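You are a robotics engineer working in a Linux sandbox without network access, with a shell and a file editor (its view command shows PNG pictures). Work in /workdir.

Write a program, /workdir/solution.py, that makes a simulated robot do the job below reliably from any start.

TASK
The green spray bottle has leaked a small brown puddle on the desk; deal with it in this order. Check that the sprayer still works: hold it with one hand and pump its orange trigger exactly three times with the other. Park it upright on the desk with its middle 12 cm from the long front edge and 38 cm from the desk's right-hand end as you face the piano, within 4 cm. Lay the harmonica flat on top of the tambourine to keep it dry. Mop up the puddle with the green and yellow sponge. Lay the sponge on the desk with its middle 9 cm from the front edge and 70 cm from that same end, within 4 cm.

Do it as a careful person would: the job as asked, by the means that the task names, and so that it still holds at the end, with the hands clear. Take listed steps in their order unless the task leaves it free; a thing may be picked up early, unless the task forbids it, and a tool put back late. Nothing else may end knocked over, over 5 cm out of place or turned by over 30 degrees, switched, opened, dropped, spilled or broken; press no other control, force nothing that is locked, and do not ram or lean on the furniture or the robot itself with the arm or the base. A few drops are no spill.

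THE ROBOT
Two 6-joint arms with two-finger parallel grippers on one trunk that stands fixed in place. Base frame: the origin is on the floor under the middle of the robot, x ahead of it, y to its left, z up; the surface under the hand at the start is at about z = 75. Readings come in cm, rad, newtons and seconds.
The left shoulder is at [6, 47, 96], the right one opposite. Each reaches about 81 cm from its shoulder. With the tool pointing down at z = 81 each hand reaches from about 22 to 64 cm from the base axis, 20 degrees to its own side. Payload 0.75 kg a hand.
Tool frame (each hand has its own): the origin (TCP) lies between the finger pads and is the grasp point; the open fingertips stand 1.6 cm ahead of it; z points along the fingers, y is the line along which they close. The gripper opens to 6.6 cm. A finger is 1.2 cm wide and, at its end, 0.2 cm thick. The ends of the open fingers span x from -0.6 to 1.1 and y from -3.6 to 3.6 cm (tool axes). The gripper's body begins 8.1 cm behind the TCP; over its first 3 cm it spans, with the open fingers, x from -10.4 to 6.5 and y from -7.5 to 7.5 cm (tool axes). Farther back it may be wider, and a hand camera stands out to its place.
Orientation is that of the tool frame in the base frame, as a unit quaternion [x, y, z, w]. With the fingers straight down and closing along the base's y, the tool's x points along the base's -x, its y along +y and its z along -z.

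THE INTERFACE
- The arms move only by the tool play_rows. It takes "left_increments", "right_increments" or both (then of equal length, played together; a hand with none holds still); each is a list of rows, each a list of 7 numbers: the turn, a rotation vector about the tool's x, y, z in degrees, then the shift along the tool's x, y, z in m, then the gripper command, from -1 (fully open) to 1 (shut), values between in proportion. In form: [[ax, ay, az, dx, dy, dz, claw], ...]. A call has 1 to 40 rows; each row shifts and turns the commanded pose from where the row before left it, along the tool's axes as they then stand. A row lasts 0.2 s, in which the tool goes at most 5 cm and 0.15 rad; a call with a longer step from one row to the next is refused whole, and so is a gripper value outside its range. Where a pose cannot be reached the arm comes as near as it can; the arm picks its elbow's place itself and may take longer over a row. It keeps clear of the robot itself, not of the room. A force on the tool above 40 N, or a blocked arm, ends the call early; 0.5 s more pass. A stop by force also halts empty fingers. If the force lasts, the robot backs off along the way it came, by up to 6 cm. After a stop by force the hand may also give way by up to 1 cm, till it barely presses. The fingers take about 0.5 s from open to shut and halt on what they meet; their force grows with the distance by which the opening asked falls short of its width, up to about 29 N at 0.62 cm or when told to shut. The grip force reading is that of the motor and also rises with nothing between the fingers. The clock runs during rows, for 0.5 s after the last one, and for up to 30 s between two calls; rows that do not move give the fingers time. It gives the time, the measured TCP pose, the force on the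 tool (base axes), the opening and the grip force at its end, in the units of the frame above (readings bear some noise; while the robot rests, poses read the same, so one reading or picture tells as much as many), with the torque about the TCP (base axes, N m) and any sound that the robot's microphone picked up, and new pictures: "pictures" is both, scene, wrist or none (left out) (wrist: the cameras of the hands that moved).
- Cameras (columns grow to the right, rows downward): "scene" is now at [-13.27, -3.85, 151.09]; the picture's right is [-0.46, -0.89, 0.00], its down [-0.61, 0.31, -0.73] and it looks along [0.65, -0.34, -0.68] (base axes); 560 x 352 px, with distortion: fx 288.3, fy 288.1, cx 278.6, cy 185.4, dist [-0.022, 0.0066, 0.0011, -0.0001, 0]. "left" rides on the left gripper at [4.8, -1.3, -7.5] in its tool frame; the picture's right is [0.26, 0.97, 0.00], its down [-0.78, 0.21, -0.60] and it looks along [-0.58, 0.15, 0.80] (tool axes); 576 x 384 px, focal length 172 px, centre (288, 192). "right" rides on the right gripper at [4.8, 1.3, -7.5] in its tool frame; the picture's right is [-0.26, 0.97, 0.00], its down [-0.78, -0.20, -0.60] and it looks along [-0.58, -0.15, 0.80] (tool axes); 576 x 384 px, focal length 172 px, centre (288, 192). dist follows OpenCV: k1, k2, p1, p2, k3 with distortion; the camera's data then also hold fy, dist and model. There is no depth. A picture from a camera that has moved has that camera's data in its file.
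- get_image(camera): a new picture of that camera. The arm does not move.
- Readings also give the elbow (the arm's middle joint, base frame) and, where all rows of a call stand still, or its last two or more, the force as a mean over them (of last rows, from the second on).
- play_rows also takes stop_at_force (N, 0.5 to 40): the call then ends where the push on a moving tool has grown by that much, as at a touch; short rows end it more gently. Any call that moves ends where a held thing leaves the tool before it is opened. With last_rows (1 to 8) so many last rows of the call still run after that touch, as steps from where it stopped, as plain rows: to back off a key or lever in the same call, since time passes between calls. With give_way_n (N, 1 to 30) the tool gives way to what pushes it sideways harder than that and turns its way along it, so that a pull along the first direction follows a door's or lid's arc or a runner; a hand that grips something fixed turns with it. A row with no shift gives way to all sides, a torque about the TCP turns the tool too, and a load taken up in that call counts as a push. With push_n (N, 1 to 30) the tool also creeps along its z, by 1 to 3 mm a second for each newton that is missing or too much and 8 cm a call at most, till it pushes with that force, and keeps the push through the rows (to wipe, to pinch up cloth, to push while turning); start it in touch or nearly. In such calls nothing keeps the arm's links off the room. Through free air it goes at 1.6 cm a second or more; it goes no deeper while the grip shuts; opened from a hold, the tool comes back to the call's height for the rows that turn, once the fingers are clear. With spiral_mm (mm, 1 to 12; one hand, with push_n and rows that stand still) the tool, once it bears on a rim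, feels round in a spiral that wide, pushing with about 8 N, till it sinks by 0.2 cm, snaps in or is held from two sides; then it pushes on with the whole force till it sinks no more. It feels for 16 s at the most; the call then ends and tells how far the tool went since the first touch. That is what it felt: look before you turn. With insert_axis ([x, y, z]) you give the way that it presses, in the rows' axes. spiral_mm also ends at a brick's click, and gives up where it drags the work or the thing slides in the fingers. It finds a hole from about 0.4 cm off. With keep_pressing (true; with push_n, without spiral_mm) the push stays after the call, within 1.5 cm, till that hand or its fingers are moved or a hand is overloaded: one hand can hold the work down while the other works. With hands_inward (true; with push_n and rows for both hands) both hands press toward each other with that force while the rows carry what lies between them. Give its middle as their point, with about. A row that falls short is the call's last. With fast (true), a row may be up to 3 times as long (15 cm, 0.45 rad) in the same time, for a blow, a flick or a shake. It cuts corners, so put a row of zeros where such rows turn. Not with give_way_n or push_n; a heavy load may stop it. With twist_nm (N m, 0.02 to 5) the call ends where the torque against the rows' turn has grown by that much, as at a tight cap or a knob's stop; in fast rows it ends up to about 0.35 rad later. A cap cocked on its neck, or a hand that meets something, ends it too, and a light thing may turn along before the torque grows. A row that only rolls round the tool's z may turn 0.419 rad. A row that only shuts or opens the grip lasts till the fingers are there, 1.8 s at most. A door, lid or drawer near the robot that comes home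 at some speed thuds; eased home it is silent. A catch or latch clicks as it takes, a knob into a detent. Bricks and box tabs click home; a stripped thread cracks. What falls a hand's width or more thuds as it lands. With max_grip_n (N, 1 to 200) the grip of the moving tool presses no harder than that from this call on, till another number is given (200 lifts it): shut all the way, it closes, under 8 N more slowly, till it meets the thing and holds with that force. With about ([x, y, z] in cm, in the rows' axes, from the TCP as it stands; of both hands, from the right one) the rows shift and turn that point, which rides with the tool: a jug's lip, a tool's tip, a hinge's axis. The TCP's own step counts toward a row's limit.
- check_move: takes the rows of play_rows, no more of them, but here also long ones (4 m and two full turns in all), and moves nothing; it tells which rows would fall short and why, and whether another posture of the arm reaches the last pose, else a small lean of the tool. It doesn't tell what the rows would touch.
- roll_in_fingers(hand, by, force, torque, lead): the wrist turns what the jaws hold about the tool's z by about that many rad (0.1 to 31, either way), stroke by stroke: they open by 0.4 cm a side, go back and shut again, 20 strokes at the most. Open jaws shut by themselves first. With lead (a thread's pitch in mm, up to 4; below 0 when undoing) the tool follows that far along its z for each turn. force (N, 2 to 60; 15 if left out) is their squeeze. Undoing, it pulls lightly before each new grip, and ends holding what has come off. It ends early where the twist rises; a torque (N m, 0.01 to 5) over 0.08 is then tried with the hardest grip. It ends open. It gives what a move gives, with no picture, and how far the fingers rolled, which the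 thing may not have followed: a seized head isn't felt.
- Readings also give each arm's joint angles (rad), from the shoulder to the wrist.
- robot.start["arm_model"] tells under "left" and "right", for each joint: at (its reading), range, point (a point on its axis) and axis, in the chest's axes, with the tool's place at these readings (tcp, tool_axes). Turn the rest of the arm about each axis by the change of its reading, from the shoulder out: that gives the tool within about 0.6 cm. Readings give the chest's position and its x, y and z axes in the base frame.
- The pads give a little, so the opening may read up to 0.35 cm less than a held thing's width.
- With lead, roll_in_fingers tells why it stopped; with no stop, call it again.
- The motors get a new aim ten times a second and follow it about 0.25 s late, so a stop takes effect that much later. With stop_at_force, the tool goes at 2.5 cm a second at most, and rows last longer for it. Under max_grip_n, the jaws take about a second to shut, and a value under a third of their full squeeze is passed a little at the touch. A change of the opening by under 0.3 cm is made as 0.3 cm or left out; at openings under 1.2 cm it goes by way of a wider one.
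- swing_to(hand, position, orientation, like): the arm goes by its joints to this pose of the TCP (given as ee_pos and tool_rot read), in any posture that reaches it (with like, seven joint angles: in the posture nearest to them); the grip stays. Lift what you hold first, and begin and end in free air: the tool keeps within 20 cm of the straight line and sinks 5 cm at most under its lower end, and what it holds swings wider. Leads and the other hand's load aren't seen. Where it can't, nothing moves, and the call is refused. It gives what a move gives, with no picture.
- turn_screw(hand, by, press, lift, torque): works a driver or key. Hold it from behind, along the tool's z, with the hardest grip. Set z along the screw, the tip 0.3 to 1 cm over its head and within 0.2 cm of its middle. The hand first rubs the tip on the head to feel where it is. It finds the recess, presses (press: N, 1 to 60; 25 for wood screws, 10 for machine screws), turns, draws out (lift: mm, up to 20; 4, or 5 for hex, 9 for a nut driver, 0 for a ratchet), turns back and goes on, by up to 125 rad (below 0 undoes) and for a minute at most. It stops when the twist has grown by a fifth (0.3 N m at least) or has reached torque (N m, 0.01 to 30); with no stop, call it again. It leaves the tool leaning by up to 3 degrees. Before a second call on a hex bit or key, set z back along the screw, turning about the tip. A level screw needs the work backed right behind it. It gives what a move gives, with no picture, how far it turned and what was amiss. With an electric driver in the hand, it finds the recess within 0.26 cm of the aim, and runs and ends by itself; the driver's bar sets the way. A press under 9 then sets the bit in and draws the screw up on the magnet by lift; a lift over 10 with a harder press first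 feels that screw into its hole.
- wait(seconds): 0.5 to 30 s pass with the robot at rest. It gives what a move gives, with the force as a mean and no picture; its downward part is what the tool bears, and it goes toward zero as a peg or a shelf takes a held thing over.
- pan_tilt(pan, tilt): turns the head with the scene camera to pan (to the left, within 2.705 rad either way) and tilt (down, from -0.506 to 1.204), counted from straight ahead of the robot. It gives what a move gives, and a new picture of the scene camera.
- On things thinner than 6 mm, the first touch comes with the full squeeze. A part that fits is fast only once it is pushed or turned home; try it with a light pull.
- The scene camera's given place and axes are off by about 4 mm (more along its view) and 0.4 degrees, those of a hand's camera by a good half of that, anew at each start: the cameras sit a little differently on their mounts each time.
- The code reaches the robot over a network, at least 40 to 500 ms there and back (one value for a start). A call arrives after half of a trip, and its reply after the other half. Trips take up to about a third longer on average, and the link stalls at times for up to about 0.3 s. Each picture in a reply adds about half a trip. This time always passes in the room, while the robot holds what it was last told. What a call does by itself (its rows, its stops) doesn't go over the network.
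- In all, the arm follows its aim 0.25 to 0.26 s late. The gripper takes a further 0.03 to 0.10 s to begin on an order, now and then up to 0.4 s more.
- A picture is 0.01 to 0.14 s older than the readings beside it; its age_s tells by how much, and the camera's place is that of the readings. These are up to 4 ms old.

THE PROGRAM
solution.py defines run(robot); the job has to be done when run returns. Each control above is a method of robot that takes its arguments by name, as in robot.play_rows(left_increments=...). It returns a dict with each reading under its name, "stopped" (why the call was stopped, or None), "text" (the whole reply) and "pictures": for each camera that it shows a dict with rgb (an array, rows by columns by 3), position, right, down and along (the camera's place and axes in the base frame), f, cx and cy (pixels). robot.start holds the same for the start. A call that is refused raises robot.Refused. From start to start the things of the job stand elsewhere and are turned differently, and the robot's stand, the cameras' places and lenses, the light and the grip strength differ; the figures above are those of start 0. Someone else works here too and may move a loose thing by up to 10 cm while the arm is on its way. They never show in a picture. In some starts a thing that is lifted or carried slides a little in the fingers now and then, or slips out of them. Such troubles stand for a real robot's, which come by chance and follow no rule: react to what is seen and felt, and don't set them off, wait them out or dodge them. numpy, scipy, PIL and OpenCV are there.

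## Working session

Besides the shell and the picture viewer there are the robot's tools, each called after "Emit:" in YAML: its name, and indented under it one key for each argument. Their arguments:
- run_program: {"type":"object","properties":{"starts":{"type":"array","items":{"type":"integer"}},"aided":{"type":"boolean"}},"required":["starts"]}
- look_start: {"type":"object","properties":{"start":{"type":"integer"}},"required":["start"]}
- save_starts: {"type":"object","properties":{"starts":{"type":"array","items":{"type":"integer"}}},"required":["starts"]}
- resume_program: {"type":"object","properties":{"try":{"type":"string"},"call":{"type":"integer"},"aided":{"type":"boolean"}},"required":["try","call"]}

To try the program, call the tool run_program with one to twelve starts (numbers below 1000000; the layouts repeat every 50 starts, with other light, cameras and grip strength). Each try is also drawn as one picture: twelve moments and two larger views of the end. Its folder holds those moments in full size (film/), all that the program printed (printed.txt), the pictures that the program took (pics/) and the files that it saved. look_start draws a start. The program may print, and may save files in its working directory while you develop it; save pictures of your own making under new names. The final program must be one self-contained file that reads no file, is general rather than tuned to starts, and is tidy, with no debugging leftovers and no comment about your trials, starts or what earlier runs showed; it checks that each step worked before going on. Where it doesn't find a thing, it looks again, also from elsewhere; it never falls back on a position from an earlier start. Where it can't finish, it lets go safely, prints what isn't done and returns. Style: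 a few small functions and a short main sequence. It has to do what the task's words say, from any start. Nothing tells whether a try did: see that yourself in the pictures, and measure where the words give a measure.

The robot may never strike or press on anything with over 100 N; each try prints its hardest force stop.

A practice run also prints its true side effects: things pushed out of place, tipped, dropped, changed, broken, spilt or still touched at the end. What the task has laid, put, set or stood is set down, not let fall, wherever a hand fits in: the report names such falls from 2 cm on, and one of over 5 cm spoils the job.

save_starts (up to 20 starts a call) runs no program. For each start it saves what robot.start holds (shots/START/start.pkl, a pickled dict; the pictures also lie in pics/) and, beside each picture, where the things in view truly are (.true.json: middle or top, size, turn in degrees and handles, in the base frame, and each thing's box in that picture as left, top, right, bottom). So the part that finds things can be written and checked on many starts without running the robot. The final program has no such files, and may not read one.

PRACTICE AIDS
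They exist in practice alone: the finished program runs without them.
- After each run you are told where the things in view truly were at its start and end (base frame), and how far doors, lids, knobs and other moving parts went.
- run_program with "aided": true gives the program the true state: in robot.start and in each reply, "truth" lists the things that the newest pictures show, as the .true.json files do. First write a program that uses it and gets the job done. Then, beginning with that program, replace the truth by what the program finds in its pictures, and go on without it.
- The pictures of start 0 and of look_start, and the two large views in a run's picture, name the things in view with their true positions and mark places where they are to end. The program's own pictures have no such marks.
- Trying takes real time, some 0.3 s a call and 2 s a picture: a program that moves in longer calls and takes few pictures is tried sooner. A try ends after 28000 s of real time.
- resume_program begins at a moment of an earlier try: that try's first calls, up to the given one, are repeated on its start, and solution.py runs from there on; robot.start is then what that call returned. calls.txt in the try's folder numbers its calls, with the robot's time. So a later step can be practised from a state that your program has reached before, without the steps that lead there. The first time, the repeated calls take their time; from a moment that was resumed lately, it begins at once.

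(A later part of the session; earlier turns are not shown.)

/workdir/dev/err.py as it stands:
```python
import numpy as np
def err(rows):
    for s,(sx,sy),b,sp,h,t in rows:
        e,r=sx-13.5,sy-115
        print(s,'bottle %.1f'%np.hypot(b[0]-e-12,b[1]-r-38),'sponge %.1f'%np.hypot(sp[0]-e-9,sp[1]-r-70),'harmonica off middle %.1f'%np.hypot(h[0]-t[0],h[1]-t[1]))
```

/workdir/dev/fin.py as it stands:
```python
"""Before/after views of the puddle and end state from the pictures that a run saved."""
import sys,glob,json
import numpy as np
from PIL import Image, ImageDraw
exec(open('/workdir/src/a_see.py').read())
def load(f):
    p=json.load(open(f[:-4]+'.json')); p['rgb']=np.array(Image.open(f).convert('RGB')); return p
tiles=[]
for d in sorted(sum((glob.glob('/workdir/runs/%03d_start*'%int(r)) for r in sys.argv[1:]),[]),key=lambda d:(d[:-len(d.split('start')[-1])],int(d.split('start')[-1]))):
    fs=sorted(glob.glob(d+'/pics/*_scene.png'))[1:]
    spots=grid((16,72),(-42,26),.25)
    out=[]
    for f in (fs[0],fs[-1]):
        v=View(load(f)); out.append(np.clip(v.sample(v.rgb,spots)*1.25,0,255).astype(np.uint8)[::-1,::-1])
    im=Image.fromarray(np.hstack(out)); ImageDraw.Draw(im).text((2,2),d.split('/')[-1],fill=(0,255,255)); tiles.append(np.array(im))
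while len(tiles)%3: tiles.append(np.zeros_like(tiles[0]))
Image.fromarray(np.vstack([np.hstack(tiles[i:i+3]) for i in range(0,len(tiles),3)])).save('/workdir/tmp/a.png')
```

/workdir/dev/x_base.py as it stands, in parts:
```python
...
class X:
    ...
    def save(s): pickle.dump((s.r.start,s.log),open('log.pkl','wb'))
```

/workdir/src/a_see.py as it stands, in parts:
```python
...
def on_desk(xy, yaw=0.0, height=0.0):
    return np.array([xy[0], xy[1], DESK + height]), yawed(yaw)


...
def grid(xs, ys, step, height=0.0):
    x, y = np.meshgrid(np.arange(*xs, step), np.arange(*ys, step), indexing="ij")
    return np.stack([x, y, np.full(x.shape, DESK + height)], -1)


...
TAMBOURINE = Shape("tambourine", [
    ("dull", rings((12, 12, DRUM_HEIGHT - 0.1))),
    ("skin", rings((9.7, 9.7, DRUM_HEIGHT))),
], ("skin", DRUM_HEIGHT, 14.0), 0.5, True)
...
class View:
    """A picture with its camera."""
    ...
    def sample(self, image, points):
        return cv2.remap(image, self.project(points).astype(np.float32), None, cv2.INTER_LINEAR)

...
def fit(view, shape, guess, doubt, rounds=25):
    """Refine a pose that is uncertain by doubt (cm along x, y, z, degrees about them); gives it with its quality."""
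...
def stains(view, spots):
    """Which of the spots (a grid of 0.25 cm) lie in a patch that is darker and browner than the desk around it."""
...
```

View /workdir/tmp/a.png

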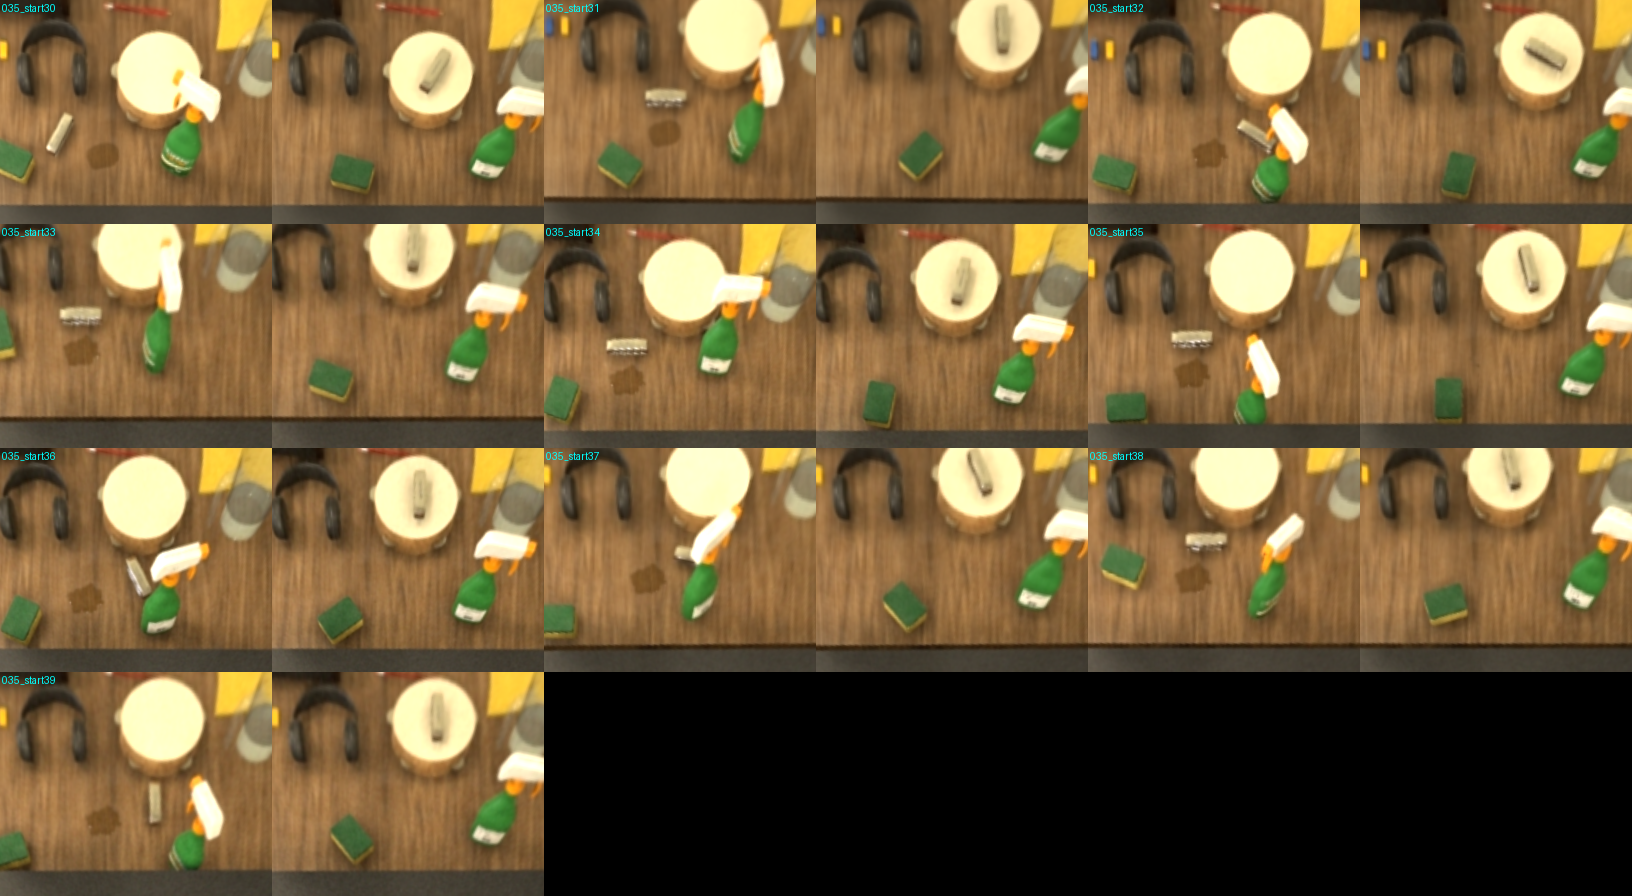

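View /workdir/runs/035_start30/film.png

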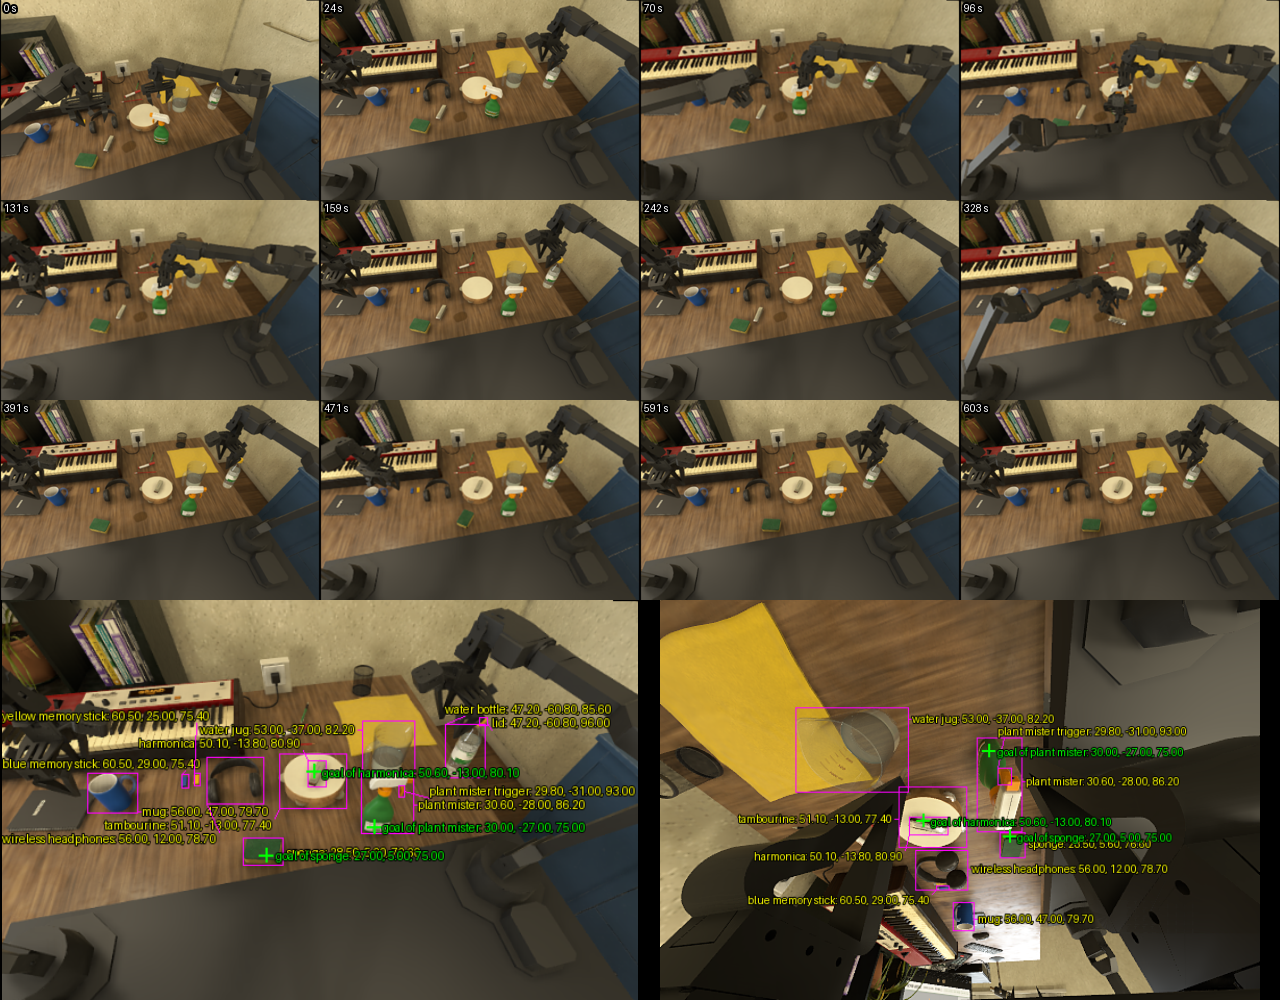

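Emit:
run_program:
  starts: [40,41,42,43,44,45,46,47,48,49]

```text
start 40: the program ran to its end; ended at 566 s after 251 calls; force stops 0; side effects: none; picture: runs/036_start40/film.png
truly, at the start (base frame, cm): plant mister middle [34.0, -13.9, 86.2], turned -12.0 degrees; plant mister trigger middle [31.0, -13.3, 93.0], turned to -0.0 degrees (shut 0.0, open 20.0); desk front strip top [31.5, 55.0, 75.0], turned -90.0 degrees; harmonica middle [42.0, 5.0, 76.0], turned -90.0 degrees; tambourine middle [55.8, -7.1, 77.4], turned -90.0 degrees; sponge middle [28.9, 16.2, 76.6]; wireless headphones middle [56.0, 17.0, 78.7], turned -90.0 degrees; water jug middle [53.0, -32.0, 82.2], turned 110.0 degrees; yellow memory stick middle [60.5, 30.0, 75.4], turned -90.0 degrees
truly, at the end (base frame, cm): plant mister middle [30.4, -23.9, 86.2], turned 60.0 degrees; plant mister trigger middle [28.9, -26.6, 93.0], turned to -0.0 degrees (shut 0.0, open 20.0); desk front strip top [31.5, 55.0, 75.0], turned -90.0 degrees; harmonica middle [60.7, -5.4, 80.9], turned -135.0 degrees; tambourine middle [61.6, -5.2, 77.4], turned -94.0 degrees; sponge middle [27.9, 10.2, 76.6]; water bottle middle [47.2, -55.8, 85.6], turned -90.0 degrees; water jug middle [53.0, -32.0, 82.2], turned 110.0 degrees; mug middle [56.0, 52.0, 79.7], turned -60.0 degrees; wireless headphones middle [56.0, 17.0, 78.7], turned -90.0 degrees; blue memory stick middle [60.5, 34.0, 75.4], turned -90.0 degrees; yellow memory stick middle [60.5, 30.0, 75.4], turned -90.0 degrees
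truly, parts that move: plant mister trigger turns from 0 (shut) to 20 (open) degrees: -0 at the start, -0 to 20 on the way, -0 at the end; c seven piano key turns from 0 (shut) to 2 (open) degrees: -0 at the start, -0 to -0 on the way, -0 at the end; b six piano key turns from 0 (shut) to 2 (open) degrees: -0 at the start, -0 to -0 on the way, -0 at the end; a six piano key turns from 0 (shut) to 2 (open) degrees: -0 at the start, -0 to -0 on the way, -0 at the end; g six piano key turns from 0 (shut) to 2 (open) degrees: -0 at the start, -0 to -0 on the way, -0 at the end; a sharp six piano key turns from 0 (shut) to 2 (open) degrees: -0 at the start, -0 to -0 on the way, -0 at the end; f six piano key turns from 0 (shut) to 2 (open) degrees: -0 at the start, -0 to -0 on the way, -0 at the end
Trying to lay the harmonica on the tambourine: the tambourine has moved.
Trying to lay the harmonica on the tambourine: the harmonica is not in the hand.
All done; the trigger clicked 3 times.

start 41: the program ran to its end; ended at 345 s after 183 calls; force stops 0; side effects: none; picture: runs/036_start41/film.png
truly, at the start (base frame, cm): plant mister middle [29.9, -19.7, 86.2], turned 42.0 degrees; plant mister trigger middle [27.6, -21.7, 93.0], turned to -0.0 degrees (shut 0.0, open 20.0); desk front strip top [36.5, 45.0, 75.0], turned -90.0 degrees; harmonica middle [47.0, -5.0, 76.0], turned -90.0 degrees; tambourine middle [60.9, -17.8, 77.4], turned -86.0 degrees; sponge middle [43.4, 23.7, 76.6]; wireless headphones middle [61.0, 7.0, 78.7], turned -90.0 degrees; water jug middle [58.0, -42.0, 82.2], turned 110.0 degrees; yellow memory stick middle [65.5, 20.0, 75.4], turned -90.0 degrees; blue memory stick middle [65.5, 24.0, 75.4], turned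 -90.0 degrees
truly, at the end (base frame, cm): plant mister middle [33.6, -33.5, 86.2], turned 60.0 degrees; plant mister trigger middle [32.0, -36.1, 93.0], turned to -0.0 degrees (shut 0.0, open 20.0); desk front strip top [36.5, 45.0, 75.0], turned -90.0 degrees; harmonica middle [59.5, -18.3, 80.9], turned 176.0 degrees; tambourine middle [60.9, -17.8, 77.4], turned -86.0 degrees; sponge middle [30.8, -1.1, 76.6]; water jug middle [58.0, -42.0, 82.2], turned 110.0 degrees; water bottle middle [52.2, -65.8, 85.6], turned -90.0 degrees; mug middle [61.0, 42.0, 79.7], turned -60.0 degrees
truly, parts that move: plant mister trigger turns from 0 (shut) to 20 (open) degrees: -0 at the start, -0 to 20 on the way, -0 at the end; c seven piano key turns from 0 (shut) to 2 (open) degrees: -0 at the start, -0 to -0 on the way, -0 at the end; b six piano key turns from 0 (shut) to 2 (open) degrees: -0 at the start, -0 to -0 on the way, -0 at the end; a six piano key turns from 0 (shut) to 2 (open) degrees: -0 at the start, -0 to -0 on the way, -0 at the end; g six piano key turns from 0 (shut) to 2 (open) degrees: -0 at the start, -0 to -0 on the way, -0 at the end; a sharp six piano key turns from 0 (shut) to 2 (open) degrees: -0 at the start, -0 to -0 on the way, -0 at the end; a five piano key turns from 0 (shut) to 2 (open) degrees: -0 at the start, -0 to -0 on the way, -0 at the end; b five piano key turns from 0 (shut) to 2 (open) degrees: -0 at the start, -0 to -0 on the way, -0 at the end
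All done; the trigger clicked 3 times.

start 42: the program ran to its end; ended at 360 s after 186 calls; force stops 0; side effects: none; picture: runs/036_start42/film.png
truly, at the start (base frame, cm): plant mister middle [28.4, -21.4, 86.2], turned 78.0 degrees; plant mister trigger middle [27.8, -24.4, 93.0], turned to -0.0 degrees (shut 0.0, open 20.0); desk front strip top [36.5, 45.0, 75.0], turned -90.0 degrees; harmonica middle [47.0, -5.0, 76.0], turned -90.0 degrees; tambourine middle [61.9, -19.5, 77.4], turned 0.0 degrees; sponge middle [30.1, 6.7, 76.6]; water jug middle [58.0, -42.0, 82.2], turned 110.0 degrees; wireless headphones middle [61.0, 7.0, 78.7], turned -90.0 degrees; lid middle [52.2, -65.8, 96.0], turned -90.0 degrees; water bottle middle [52.2, -65.8, 85.6], turned -90.0 degrees; yellow memory stick middle [65.5, 20.0, 75.4], turned -90.0 degrees; blue memory stick middle [65.5, 24.0, 75.4], turned -90.0 degrees
truly, at the end (base frame, cm): plant mister middle [34.0, -32.4, 86.2], turned 75.0 degrees; plant mister trigger middle [33.3, -35.3, 93.0], turned to -0.0 degrees (shut 0.0, open 20.0); desk front strip top [36.5, 45.0, 75.0], turned -90.0 degrees; harmonica middle [60.8, -20.0, 80.9], turned -145.0 degrees; tambourine middle [62.0, -19.5, 77.4], turned 0.0 degrees; sponge middle [31.6, -0.4, 76.6]; water jug middle [58.0, -42.0, 82.2], turned 110.0 degrees; water bottle middle [52.2, -65.8, 85.6], turned -90.0 degrees; mug middle [61.0, 42.0, 79.7], turned -60.0 degrees
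truly, parts that move: plant mister trigger turns from 0 (shut) to 20 (open) degrees: -0 at the start, -0 to 20 on the way, -0 at the end; c seven piano key turns from 0 (shut) to 2 (open) degrees: -0 at the start, -0 to -0 on the way, -0 at the end; b six piano key turns from 0 (shut) to 2 (open) degrees: -0 at the start, -0 to -0 on the way, -0 at the end; a six piano key turns from 0 (shut) to 2 (open) degrees: -0 at the start, -0 to -0 on the way, -0 at the end; g six piano key turns from 0 (shut) to 2 (open) degrees: -0 at the start, -0 to -0 on the way, -0 at the end; a sharp six piano key turns from 0 (shut) to 2 (open) degrees: -0 at the start, -0 to -0 on the way, -0 at the end
All done; the trigger clicked 3 times.

start 43: the program ran to its end; ended at 403 s after 194 calls; force stops 0; side effects: none; picture: runs/036_start43/film.png
truly, at the start (base frame, cm): plant mister middle [34.0, -19.3, 86.2], turned 102.0 degrees; plant mister trigger middle [34.6, -22.3, 93.0], turned to -0.0 degrees (shut 0.0, open 20.0); desk front strip top [36.5, 45.0, 75.0], turned -90.0 degrees; harmonica middle [43.7, -17.0, 76.0], turned 52.0 degrees; tambourine middle [60.5, -19.0, 77.4], turned -90.0 degrees; sponge middle [36.2, 23.3, 76.6]; wireless headphones middle [61.0, 7.0, 78.7], turned -90.0 degrees; water jug middle [58.0, -42.0, 82.2], turned 110.0 degrees; lid middle [52.2, -65.8, 96.0], turned -90.0 degrees; yellow memory stick middle [65.5, 20.0, 75.4], turned -90.0 degrees; water bottle middle [52.2, -65.8, 85.6], turned -90.0 degrees; blue memory stick middle [65.5, 24.0, 75.4], turned -90.0 degrees
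truly, at the end (base frame, cm): plant mister middle [33.5, -32.6, 86.2], turned 75.0 degrees; plant mister trigger middle [32.8, -35.5, 93.0], turned to -0.0 degrees (shut 0.0, open 20.0); desk front strip top [36.5, 45.0, 75.0], turned -90.0 degrees; harmonica middle [59.5, -19.6, 80.9], turned -3.0 degrees; tambourine middle [60.5, -19.0, 77.4], turned -90.0 degrees; sponge middle [31.3, 0.0, 76.6]; water jug middle [58.0, -42.0, 82.2], turned 110.0 degrees; water bottle middle [52.2, -65.8, 85.6], turned -90.0 degrees; mug middle [61.0, 42.0, 79.7], turned -60.0 degrees
truly, parts that move: plant mister trigger turns from 0 (shut) to 20 (open) degrees: -0 at the start, -0 to 20 on the way, -0 at the end; c seven piano key turns from 0 (shut) to 2 (open) degrees: -0 at the start, -0 to -0 on the way, -0 at the end; b six piano key turns from 0 (shut) to 2 (open) degrees: -0 at the start, -0 to -0 on the way, -0 at the end; a six piano key turns from 0 (shut) to 2 (open) degrees: -0 at the start, -0 to -0 on the way, -0 at the end; a sharp six piano key turns from 0 (shut) to 2 (open) degrees: -0 at the start, -0 to -0 on the way, -0 at the end; b five piano key turns from 0 (shut) to 2 (open) degrees: -0 at the start, -0 to -0 on the way, -0 at the end; d six piano key turns from 0 (shut) to 2 (open) degrees: -0 at the start, -0 to -0 on the way, -0 at the end; c six piano key turns from 0 (shut) to 2 (open) degrees: -0 at the start, -0 to -0 on the way, -0 at the end
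Trying to lay the harmonica on the tambourine: the harmonica has moved.
All done; the trigger clicked 3 times.

start 44: the program ran to its end; ended at 373 s after 200 calls; force stops 0; side effects: none; picture: runs/036_start44/film.png
truly, at the start (base frame, cm): plant mister middle [28.1, -12.0, 86.2], turned -50.0 degrees; plant mister trigger middle [26.1, -9.6, 93.0], turned to -0.0 degrees (shut 0.0, open 20.0); desk front strip top [31.5, 50.0, 75.0], turned -90.0 degrees; harmonica middle [43.0, 2.8, 76.0], turned -94.0 degrees; tambourine middle [55.5, -14.1, 77.4], turned -90.0 degrees; sponge middle [34.3, 25.8, 76.6]; wireless headphones middle [56.0, 12.0, 78.7], turned -90.0 degrees; yellow memory stick middle [60.5, 25.0, 75.4], turned -90.0 degrees; blue memory stick middle [60.5, 29.0, 75.4], turned -90.0 degrees; water jug middle [53.0, -37.0, 82.2], turned 110.0 degrees; b six piano key middle [76.8, 13.6, 83.8], turned to -0.0 degrees (shut 0.0, open 2.0); a six piano key middle [76.9, 16.1, 83.7], turned to -0.0 degrees (shut 0.0, open 2.0); g six piano key middle [77.0, 18.6, 83.7], turned to -0.0 degrees (shut 0.0, open 2.0); c seven piano key middle [77.6, 11.4, 83.7], turned to -0.0 degrees (shut 0.0, open 2.0); f six piano key middle [77.1, 21.1, 83.7], turned to -0.0 degrees (shut 0.0, open 2.0); e six piano key middle [77.4, 23.0, 83.7], turned to -0.0 degrees (shut 0.0, open 2.0)
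truly, at the end (base frame, cm): plant mister middle [29.8, -28.9, 86.2], turned 59.0 degrees; plant mister trigger middle [28.2, -31.5, 93.0], turned to -0.0 degrees (shut 0.0, open 20.0); desk front strip top [31.5, 50.0, 75.0], turned -90.0 degrees; harmonica middle [53.5, -14.0, 80.9], turned -166.0 degrees; tambourine middle [55.5, -14.1, 77.4], turned -90.0 degrees; sponge middle [27.3, 3.7, 76.6]; water jug middle [53.0, -37.0, 82.2], turned 110.0 degrees; water bottle middle [47.2, -60.8, 85.6], turned -90.0 degrees; mug middle [56.0, 47.0, 79.7], turned -60.0 degrees; blue memory stick middle [60.5, 29.0, 75.4], turned -90.0 degrees; wireless headphones middle [56.0, 12.0, 78.7], turned -90.0 degrees; yellow memory stick middle [60.5, 25.0, 75.4], turned -90.0 degrees
truly, parts that move: plant mister trigger turns from 0 (shut) to 20 (open) degrees: -0 at the start, -0 to 20 on the way, -0 at the end; b six piano key turns from 0 (shut) to 2 (open) degrees: -0 at the start, -0 to -0 on the way, -0 at the end; a six piano key turns from 0 (shut) to 2 (open) degrees: -0 at the start, -0 to -0 on the way, -0 at the end; g six piano key turns from 0 (shut) to 2 (open) degrees: -0 at the start, -0 to -0 on the way, -0 at the end; c seven piano key turns from 0 (shut) to 2 (open) degrees: -0 at the start, -0 to -0 on the way, -0 at the end; f six piano key turns from 0 (shut) to 2 (open) degrees: -0 at the start, -0 to -0 on the way, -0 at the end; e six piano key turns from 0 (shut) to 2 (open) degrees: -0 at the start, -0 to -0 on the way, -0 at the end; d six piano key turns from 0 (shut) to 2 (open) degrees: -0 at the start, -0 to -0 on the way, -0 at the end
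All done; the trigger clicked 3 times.

start 45: the program ran to its end; ended at 467 s after 222 calls; force stops 0; side effects: none; picture: runs/036_start45/film.png
truly, at the start (base frame, cm): plant mister middle [32.1, -6.5, 86.2], turned -89.0 degrees; plant mister trigger middle [32.1, -3.4, 93.0], turned to -0.0 degrees (shut 0.0, open 20.0); desk front strip top [36.5, 55.0, 75.0], turned -90.0 degrees; harmonica middle [47.6, 9.3, 76.0], turned 90.0 degrees; tambourine middle [57.2, -9.6, 77.4], turned -1.0 degrees; sponge middle [38.9, 21.3, 76.6]; wireless headphones middle [61.0, 17.0, 78.7], turned -90.0 degrees; yellow memory stick middle [65.5, 30.0, 75.4], turned -90.0 degrees; blue memory stick middle [65.5, 34.0, 75.4], turned -90.0 degrees; water jug middle [58.0, -32.0, 82.2], turned 110.0 degrees; mug middle [61.0, 52.0, 79.7], turned -60.0 degrees; a six piano key middle [81.9, 21.1, 83.7], turned to -0.0 degrees (shut 0.0, open 2.0); b six piano key middle [81.8, 18.6, 83.8], turned to -0.0 degrees (shut 0.0, open 2.0); g six piano key middle [82.0, 23.6, 83.7], turned to -0.0 degrees (shut 0.0, open 2.0); f six piano key middle [82.1, 26.1, 83.7], turned to -0.0 degrees (shut 0.0, open 2.0); e six piano key middle [82.4, 28.0, 83.8], turned to -0.0 degrees (shut 0.0, open 2.0)
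truly, at the end (base frame, cm): plant mister middle [33.6, -24.1, 86.2], turned 61.0 degrees; plant mister trigger middle [32.1, -26.8, 93.0], turned to -0.0 degrees (shut 0.0, open 20.0); desk front strip top [36.5, 55.0, 75.0], turned -90.0 degrees; harmonica middle [56.2, -10.7, 80.9], turned -176.0 degrees; tambourine middle [57.2, -9.6, 77.4], turned -1.0 degrees; sponge middle [31.7, 11.1, 76.6]; lid middle [52.2, -55.8, 96.0], turned -90.0 degrees; water bottle middle [52.2, -55.8, 85.6], turned -90.0 degrees; water jug middle [58.0, -32.0, 82.2], turned 110.0 degrees; mug middle [61.0, 52.0, 79.7], turned -60.0 degrees; wireless headphones middle [61.0, 17.0, 78.7], turned -90.0 degrees
truly, parts that move: plant mister trigger turns from 0 (shut) to 20 (open) degrees: -0 at the start, -0 to 20 on the way, -0 at the end; a six piano key turns from 0 (shut) to 2 (open) degrees: -0 at the start, -0 to -0 on the way, -0 at the end; b six piano key turns from 0 (shut) to 2 (open) degrees: -0 at the start, -0 to -0 on the way, -0 at the end; g six piano key turns from 0 (shut) to 2 (open) degrees: -0 at the start, -0 to -0 on the way, -0 at the end; f six piano key turns from 0 (shut) to 2 (open) degrees: -0 at the start, -0 to -0 on the way, -0 at the end; e six piano key turns from 0 (shut) to 2 (open) degrees: -0 at the start, -0 to -0 on the way, -0 at the end; c seven piano key turns from 0 (shut) to 2 (open) degrees: -0 at the start, -0 to -0 on the way, -0 at the end
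All done; the trigger clicked 3 times.

start 46: the program ran to its end; ended at 492 s after 250 calls; force stops 0; side effects: none; picture: runs/036_start46/film.png
truly, at the start (base frame, cm): plant mister middle [43.4, -11.6, 86.2], turned -97.0 degrees; plant mister trigger middle [43.8, -8.5, 93.0], turned to -0.0 degrees (shut 0.0, open 20.0); desk front strip top [36.5, 55.0, 75.0], turned -90.0 degrees; harmonica middle [47.9, 16.8, 76.0], turned 78.0 degrees; tambourine middle [60.5, -9.1, 77.4], turned -90.0 degrees; sponge middle [30.4, 23.2, 76.6]; wireless headphones middle [61.0, 17.0, 78.7], turned -90.0 degrees; water jug middle [58.0, -32.0, 82.2], turned 110.0 degrees
truly, at the end (base frame, cm): plant mister middle [33.8, -22.5, 86.2], turned 75.0 degrees; plant mister trigger middle [33.0, -25.5, 93.0], turned to -0.0 degrees (shut 0.0, open 20.0); desk front strip top [36.5, 55.0, 75.0], turned -90.0 degrees; harmonica middle [59.3, -9.6, 80.9], turned -149.0 degrees; tambourine middle [60.5, -9.1, 77.4], turned -90.0 degrees; sponge middle [31.1, 9.6, 76.6]; lid middle [52.2, -55.8, 96.0], turned -90.0 degrees; water bottle middle [52.2, -55.8, 85.6], turned -90.0 degrees; water jug middle [58.0, -32.0, 82.2], turned 110.0 degrees; wireless headphones middle [61.0, 17.0, 78.7], turned -90.0 degrees; mug middle [61.0, 52.0, 79.7], turned -60.0 degrees
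truly, parts that move: plant mister trigger turns from 0 (shut) to 20 (open) degrees: -0 at the start, -0 to 20 on the way, -0 at the end; b six piano key turns from 0 (shut) to 2 (open) degrees: -0 at the start, -0 to -0 on the way, -0 at the end; a six piano key turns from 0 (shut) to 2 (open) degrees: -0 at the start, -0 to -0 on the way, -0 at the end; g six piano key turns from 0 (shut) to 2 (open) degrees: -0 at the start, -0 to -0 on the way, -0 at the end; c seven piano key turns from 0 (shut) to 2 (open) degrees: -0 at the start, -0 to -0 on the way, -0 at the end; f six piano key turns from 0 (shut) to 2 (open) degrees: -0 at the start, -0 to -0 on the way, -0 at the end; a sharp six piano key turns from 0 (shut) to 2 (open) degrees: -0 at the start, -0 to -0 on the way, -0 at the end
All done; the trigger clicked 3 times.

start 47: the program ran to its end; ended at 419 s after 211 calls; force stops 0; side effects: none; picture: runs/036_start47/film.png
truly, at the start (base frame, cm): plant mister middle [37.0, -18.7, 86.2], turned 144.0 degrees; plant mister trigger middle [39.5, -20.5, 93.0], turned to -0.0 degrees (shut 0.0, open 20.0); desk front strip top [31.5, 50.0, 75.0], turned -90.0 degrees; harmonica middle [42.0, 0.0, 76.0], turned -90.0 degrees; tambourine middle [55.5, -14.1, 77.4], turned -90.0 degrees; sponge middle [35.8, 20.2, 76.6]; water jug middle [53.0, -37.0, 82.2], turned 110.0 degrees; wireless headphones middle [56.0, 12.0, 78.7], turned -90.0 degrees; lid middle [47.2, -60.8, 96.0], turned -90.0 degrees; yellow memory stick middle [60.5, 25.0, 75.4], turned -90.0 degrees; pencil middle [70.5, -8.5, 75.4], turned -97.0 degrees; blue memory stick middle [60.5, 29.0, 75.4], turned -90.0 degrees; water bottle middle [47.2,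 -60.8, 85.6], turned -90.0 degrees
truly, at the end (base frame, cm): plant mister middle [30.5, -27.7, 86.2], turned 75.0 degrees; plant mister trigger middle [29.7, -30.7, 93.0], turned to -0.0 degrees (shut 0.0, open 20.0); desk front strip top [31.5, 50.0, 75.0], turned -90.0 degrees; harmonica middle [54.5, -14.6, 80.9], turned -168.0 degrees; tambourine middle [55.5, -14.1, 77.4], turned -90.0 degrees; sponge middle [26.9, 4.5, 76.6]; water jug middle [53.0, -37.0, 82.2], turned 110.0 degrees; water bottle middle [47.2, -60.8, 85.6], turned -90.0 degrees; mug middle [56.0, 47.0, 79.7], turned -60.0 degrees; wireless headphones middle [56.0, 12.0, 78.7], turned -90.0 degrees; blue memory stick middle [60.5, 29.0, 75.4], turned -90.0 degrees; yellow memory stick middle [60.5, 25.0, 75.4], turned -90.0 degrees
truly, parts that move: plant mister trigger turns from 0 (shut) to 20 (open) degrees: -0 at the start, -0 to 20 on the way, -0 at the end; c seven piano key turns from 0 (shut) to 2 (open) degrees: -0 at the start, -0 to -0 on the way, -0 at the end; b six piano key turns from 0 (shut) to 2 (open) degrees: -0 at the start, -0 to -0 on the way, -0 at the end; a six piano key turns from 0 (shut) to 2 (open) degrees: -0 at the start, -0 to -0 on the way, -0 at the end; a sharp six piano key turns from 0 (shut) to 2 (open) degrees: -0 at the start, -0 to -0 on the way, -0 at the end; g six piano key turns from 0 (shut) to 2 (open) degrees: -0 at the start, -0 to -0 on the way, -0 at the end; f six piano key turns from 0 (shut) to 2 (open) degrees: -0 at the start, -0 to -0 on the way, -0 at the end; e six piano key turns from 0 (shut) to 2 (open) degrees: -0 at the start, -0 to -0 on the way, -0 at the end
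All done; the trigger clicked 3 times.

start 48: the program ran to its end; ended at 455 s after 236 calls; force stops 0; side effects: none; picture: runs/036_start48/film.png
truly, at the start (base frame, cm): plant mister middle [27.8, -9.1, 86.2], turned -3.0 degrees; plant mister trigger middle [24.8, -8.9, 93.0], turned to -0.0 degrees (shut 0.0, open 20.0); desk front strip top [36.5, 55.0, 75.0], turned -90.0 degrees; harmonica middle [46.6, -3.2, 76.0], turned 84.0 degrees; tambourine middle [60.5, -9.1, 77.4], turned -90.0 degrees; sponge middle [34.5, 16.8, 76.6]; wireless headphones middle [61.0, 17.0, 78.7], turned -90.0 degrees; water jug middle [58.0, -32.0, 82.2], turned 110.0 degrees; yellow memory stick middle [65.5, 30.0, 75.4], turned -90.0 degrees; lid middle [52.2, -55.8, 96.0], turned -90.0 degrees
truly, at the end (base frame, cm): plant mister middle [34.0, -22.9, 86.2], turned 59.0 degrees; plant mister trigger middle [32.4, -25.6, 93.0], turned to -0.0 degrees (shut 0.0, open 20.0); desk front strip top [36.5, 55.0, 75.0], turned -90.0 degrees; harmonica middle [58.6, -10.1, 80.9], turned -150.0 degrees; tambourine middle [60.5, -9.1, 77.4], turned -90.0 degrees; sponge middle [31.1, 9.6, 76.6]; lid middle [52.2, -55.8, 96.0], turned -90.0 degrees; water bottle middle [52.2, -55.8, 85.6], turned -90.0 degrees; water jug middle [58.0, -32.0, 82.2], turned 110.0 degrees; mug middle [61.0, 52.0, 79.7], turned -60.0 degrees; wireless headphones middle [61.0, 17.0, 78.7], turned -90.0 degrees
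truly, parts that move: plant mister trigger turns from 0 (shut) to 20 (open) degrees: -0 at the start, -0 to 20 on the way, -0 at the end; c seven piano key turns from 0 (shut) to 2 (open) degrees: -0 at the start, -0 to -0 on the way, -0 at the end; b six piano key turns from 0 (shut) to 2 (open) degrees: -0 at the start, -0 to -0 on the way, -0 at the end; a six piano key turns from 0 (shut) to 2 (open) degrees: -0 at the start, -0 to -0 on the way, -0 at the end; a sharp six piano key turns from 0 (shut) to 2 (open) degrees: -0 at the start, -0 to -0 on the way, -0 at the end
All done; the trigger clicked 3 times.

start 49: the program ran to its end; ended at 426 s after 204 calls; force stops 0; side effects: none; picture: runs/036_start49/film.png
truly, at the start (base frame, cm): plant mister middle [21.4, -10.8, 86.2], turned 67.0 degrees; plant mister trigger middle [20.1, -13.6, 93.0], turned to -0.0 degrees (shut 0.0, open 20.0); desk front strip top [31.5, 50.0, 75.0], turned -90.0 degrees; harmonica middle [42.0, 0.0, 76.0], turned -90.0 degrees; tambourine middle [55.5, -14.0, 77.4], turned -90.0 degrees; sponge middle [35.1, 29.2, 76.6]; wireless headphones middle [56.0, 12.0, 78.7], turned -90.0 degrees; water jug middle [53.0, -37.0, 82.2], turned 110.0 degrees; yellow memory stick middle [60.5, 25.0, 75.4], turned -90.0 degrees; blue memory stick middle [60.5, 29.0, 75.4], turned -90.0 degrees
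truly, at the end (base frame, cm): plant mister middle [29.5, -28.1, 86.2], turned 58.0 degrees; plant mister trigger middle [27.9, -30.7, 93.0], turned to -0.0 degrees (shut 0.0, open 20.0); desk front strip top [31.5, 50.0, 75.0], turned -90.0 degrees; harmonica middle [54.8, -15.1, 80.9], turned -165.0 degrees; tambourine middle [55.5, -14.1, 77.4], turned -90.0 degrees; sponge middle [27.3, 4.0, 76.6]; lid middle [47.2, -60.8, 96.0], turned -90.0 degrees; water jug middle [53.0, -37.0, 82.2], turned 110.0 degrees; water bottle middle [47.2, -60.8, 85.6], turned -90.0 degrees; mug middle [56.0, 47.0, 79.7], turned -60.0 degrees; blue memory stick middle [60.5, 29.0, 75.4], turned -90.0 degrees; wireless headphones middle [56.0, 12.0, 78.7], turned -90.0 degrees; yellow memory stick middle [60.5, 25.0, 75.4], turned -90.0 degrees
truly, parts that move: plant mister trigger turns from 0 (shut) to 20 (open) degrees: -0 at the start, -0 to 20 on the way, -0 at the end; c seven piano key turns from 0 (shut) to 2 (open) degrees: -0 at the start, -0 to -0 on the way, -0 at the end; b six piano key turns from 0 (shut) to 2 (open) degrees: -0 at the start, -0 to -0 on the way, -0 at the end; a six piano key turns from 0 (shut) to 2 (open) degrees: -0 at the start, -0 to -0 on the way, -0 at the end; b five piano key turns from 0 (shut) to 2 (open) degrees: -0 at the start, -0 to -0 on the way, -0 at the end; c six piano key turns from 0 (shut) to 2 (open) degrees: -0 at the start, -0 to -0 on the way, -0 at the end; a five piano key turns from 0 (shut) to 2 (open) degrees: -0 at the start, -0 to -0 on the way, -0 at the end; d six piano key turns from 0 (shut) to 2 (open) degrees: -0 at the start, -0 to -0 on the way, -0 at the end
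Trying to lay the harmonica on the tambourine: the harmonica is not in the hand.
All done; the trigger clicked 3 times.
```

```bash
cd /workdir && md5sum solution.py && python dev/fin.py 036 && python - <<'E'
import sys; sys.path.insert(0,'dev')
from err import err
err([(40,(31.5,55),(30.4,-23.9),(27.9,10.2),(60.7,-5.4),(61.6,-5.2)),
(41,(36.5,45),(33.6,-33.5),(30.8,-1.1),(59.5,-18.3),(60.9,-17.8)),
(42,(36.5,45),(34.0,-32.4),(31.6,-0.4),(60.8,-20.0),(62.0,-19.5)),
(43,(36.5,45),(33.5,-32.6),(31.3,0.0),(59.5,-19.6),(60.5,-19.0)),
(44,(31.5,50),(29.8,-28.9),(27.3,3.7),(53.5,-14.0),(55.5,-14.1)),
(45,(36.5,55),(33.6,-24.1),(31.7,11.1),(56.2,-10.7),(57.2,-9.6)),
(46,(36.5,55),(33.8,-22.5),(31.1,9.6),(59.3,-9.6),(60.5,-9.1)),
(47,(31.5,50),(30.5,-27.7),(26.9,4.5),(54.5,-14.6),(55.5,-14.1)),
(48,(36.5,55),(34.0,-22.9),(31.1,9.6),(58.6,-10.1),(60.5,-9.1)),
(49,(31.5,50),(29.5,-28.1),(27.3,4.0),(54.8,-15.1),(55.5,-14.1))])
E
ls runs/036_start40/pics | grep png | tr '\n' ' '; echo; ls runs/036_start49/pics | grep png | tr '\n' ' '; echo; cat runs/036_start40/printed.txt
```

```text
b3e285c8b12e2ba3d3750bb80df89484  solution.py
40 bottle 1.9 sponge 0.9 harmonica off middle 0.9
41 bottle 2.1 sponge 1.6 harmonica off middle 1.5
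42 bottle 1.1 sponge 0.6 harmonica off middle 1.3
43 bottle 1.6 sponge 0.7 harmonica off middle 1.2
44 bottle 1.9 sponge 1.3 harmonica off middle 2.0
45 bottle 2.5 sponge 1.1 harmonica off middle 1.5
46 bottle 1.3 sponge 1.0 harmonica off middle 1.3
47 bottle 0.9 sponge 0.5 harmonica off middle 1.1
48 bottle 1.3 sponge 1.0 harmonica off middle 2.1
49 bottle 1.2 sponge 1.0 harmonica off middle 1.2
000_left.png 000_right.png 000_scene.png 005_scene.png 006_left.png 008_right.png 009_scene.png 010_scene.png 013_right.png 015_right.png 018_right.png 039_left.png 040_left.png 042_left.png 047_left.png 052_left.png 094_scene.png 095_scene.png 098_right.png 101_right.png 103_right.png 124_right.png 148_scene.png 152_right.png 155_right.png 157_right.png 173_scene.png 177_right.png 180_right.png 182_right.png 192_right.png 208_scene.png 209_scene.png 211_left.png 213_left.png 215_left.png 272_scene.png 287_scene.png 288_scene.png 289_scene.png 
000_left.png 000_right.png 000_scene.png 007_scene.png 008_left.png 009_right.png 011_scene.png 012_scene.png 015_right.png 017_right.png 019_right.png 037_left.png 039_left.png 042_left.png 047_left.png 049_left.png 091_scene.png 092_scene.png 095_right.png 098_right.png 100_right.png 117_scene.png 120_right.png 123_right.png 126_right.png 138_right.png 154_scene.png 155_scene.png 157_left.png 160_left.png 162_left.png 219_scene.png 235_scene.png 236_scene.png 237_scene.png 
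Trying to lay the harmonica on the tambourine: the tambourine has moved.
Trying to lay the harmonica on the tambourine: the harmonica is not in the hand.
All done; the trigger clicked 3 times.
```

View /workdir/tmp/a.png

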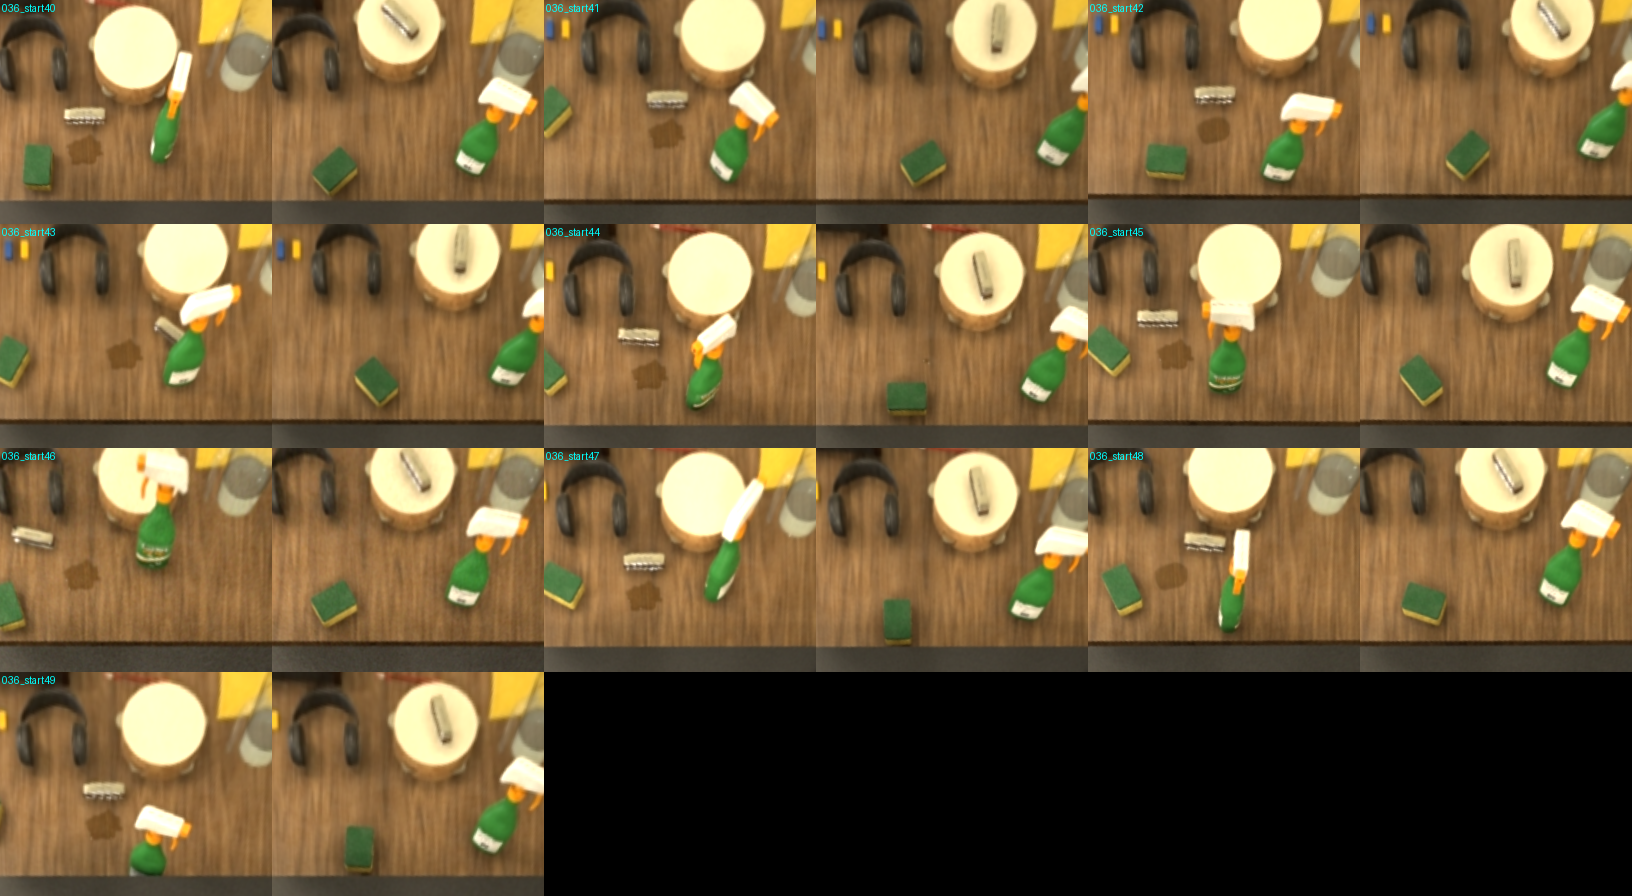

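View /workdir/runs/036_start40/film.png

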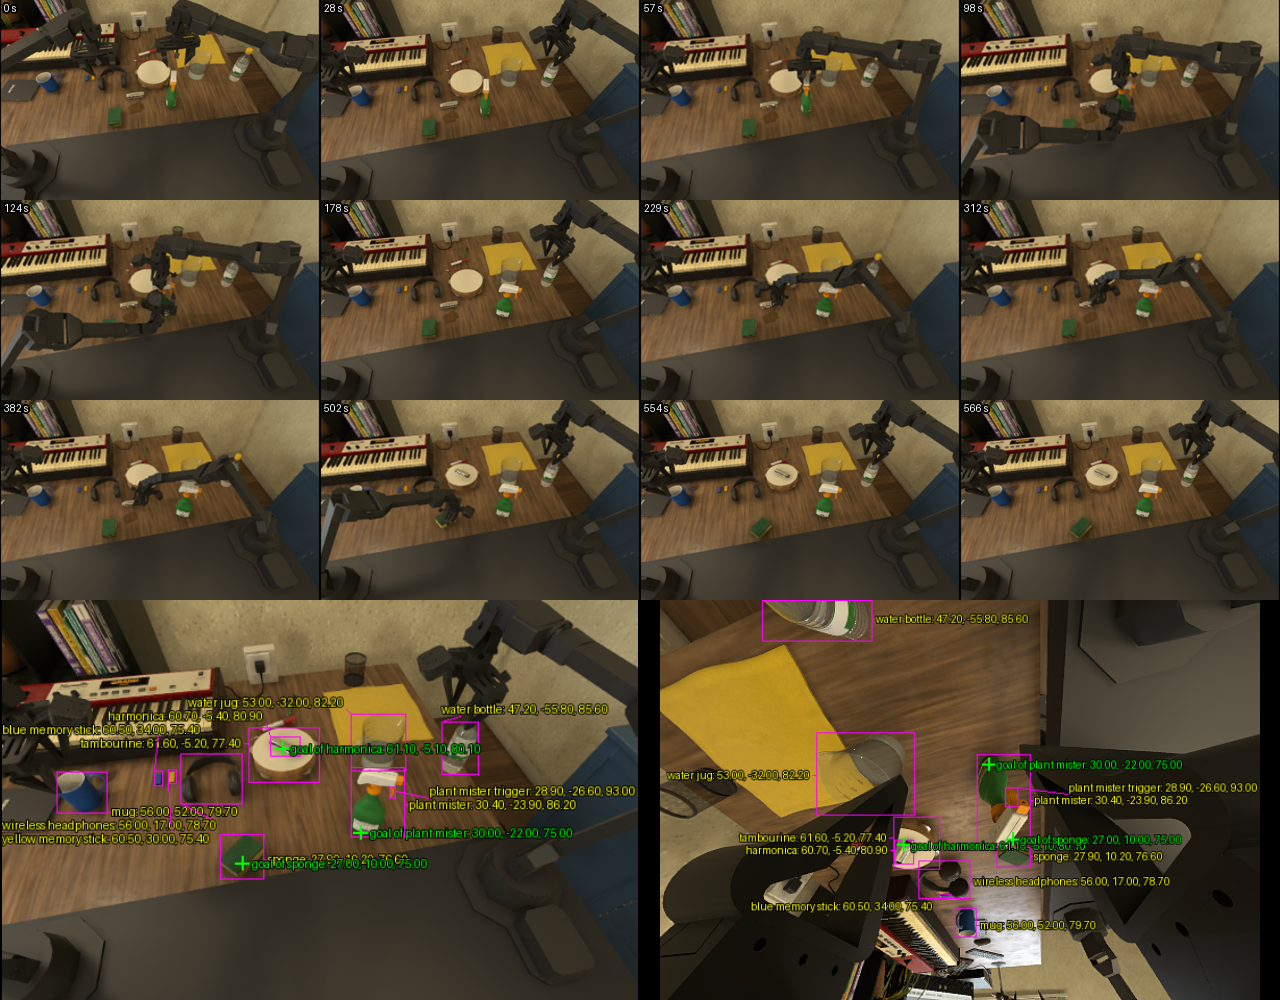

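```bash
cd /workdir && python - <<'E'
import sys,glob,json
import numpy as np
from PIL import Image, ImageDraw
exec(open('/workdir/src/a_see.py').read())
def load(f):
    p=json.load(open(f[:-4]+'.json')); p['rgb']=np.array(Image.open(f).convert('RGB')); return p
d='runs/036_start44/pics/'
fs=sorted(glob.glob(d+'*_scene.png'))[1:]
print([f[-13:] for f in fs])
spots=grid((24,46),(-11,11),.08)
tiles=[]
for f in (fs[0],fs[-6],fs[-4],fs[-2],fs[-1]):
    v=View(load(f)); im=Image.fromarray(np.clip(v.sample(v.rgb,spots)*1.5,0,255).astype(np.uint8)[::-1,::-1]); ImageDraw.Draw(im).text((2,2),f[-13:],fill=(0,255,255)); tiles.append(np.array(im))
    g=grid((30,42),(-7,6),.25); print(f[-13:],stains(v,grid((21,54),(-40,40),.25))[36:84,132:184].sum()/16)
Image.fromarray(np.hstack(tiles)).save('tmp/a.png')
d='runs/036_start40/pics/'
ims=[]
for n in ('098_right','101_right','103_right','124_right'):
    im=Image.open(d+n+'.png').convert('RGB'); ImageDraw.Draw(im).text((2,2),n,fill=(0,255,255)); ims.append(np.array(im))
    p=load(d+n+'.png'); print(n,p['position'])
    v=View(p,View(load(d+'000_right.png')).gain)
    for g in ((55.8,-7.1),(61.6,-5.2)):
        pose,q=fit(v,TAMBOURINE,on_desk(g),(2,2,0,0,0,0)); print('   ',pose[0].round(1),round(q,2))
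Image.fromarray(np.vstack([np.hstack(ims[:2]),np.hstack(ims[2:])])).save('tmp/b.png')
E
```

```text
['007_scene.png', '011_scene.png', '012_scene.png', '090_scene.png', '091_scene.png', '132_scene.png', '133_scene.png', '212_scene.png', '228_scene.png', '229_scene.png', '230_scene.png']
007_scene.png 44.9375
132_scene.png 40.0625
212_scene.png 0.0
229_scene.png 0.0
230_scene.png 0.0
098_right [41.0, -4.88, 90.54]
    [54.9 -7.5 75. ] 0.88
    [55.  -7.4 75. ] 0.88
101_right [40.97, -4.45, 86.59]
    [60.8 -5.9 75. ] 0.96
    [60.8 -5.9 75. ] 0.96
103_right [40.83, -4.53, 85.1]
    [ 54.4 -13.5  75. ] 1.0
    [60.8 -6.2 75. ] 0.91
124_right [45.78, -9.29, 92.0]
    [60.9 -5.3 75. ] 0.6
    [60.9 -5.3 75. ] 0.6
```

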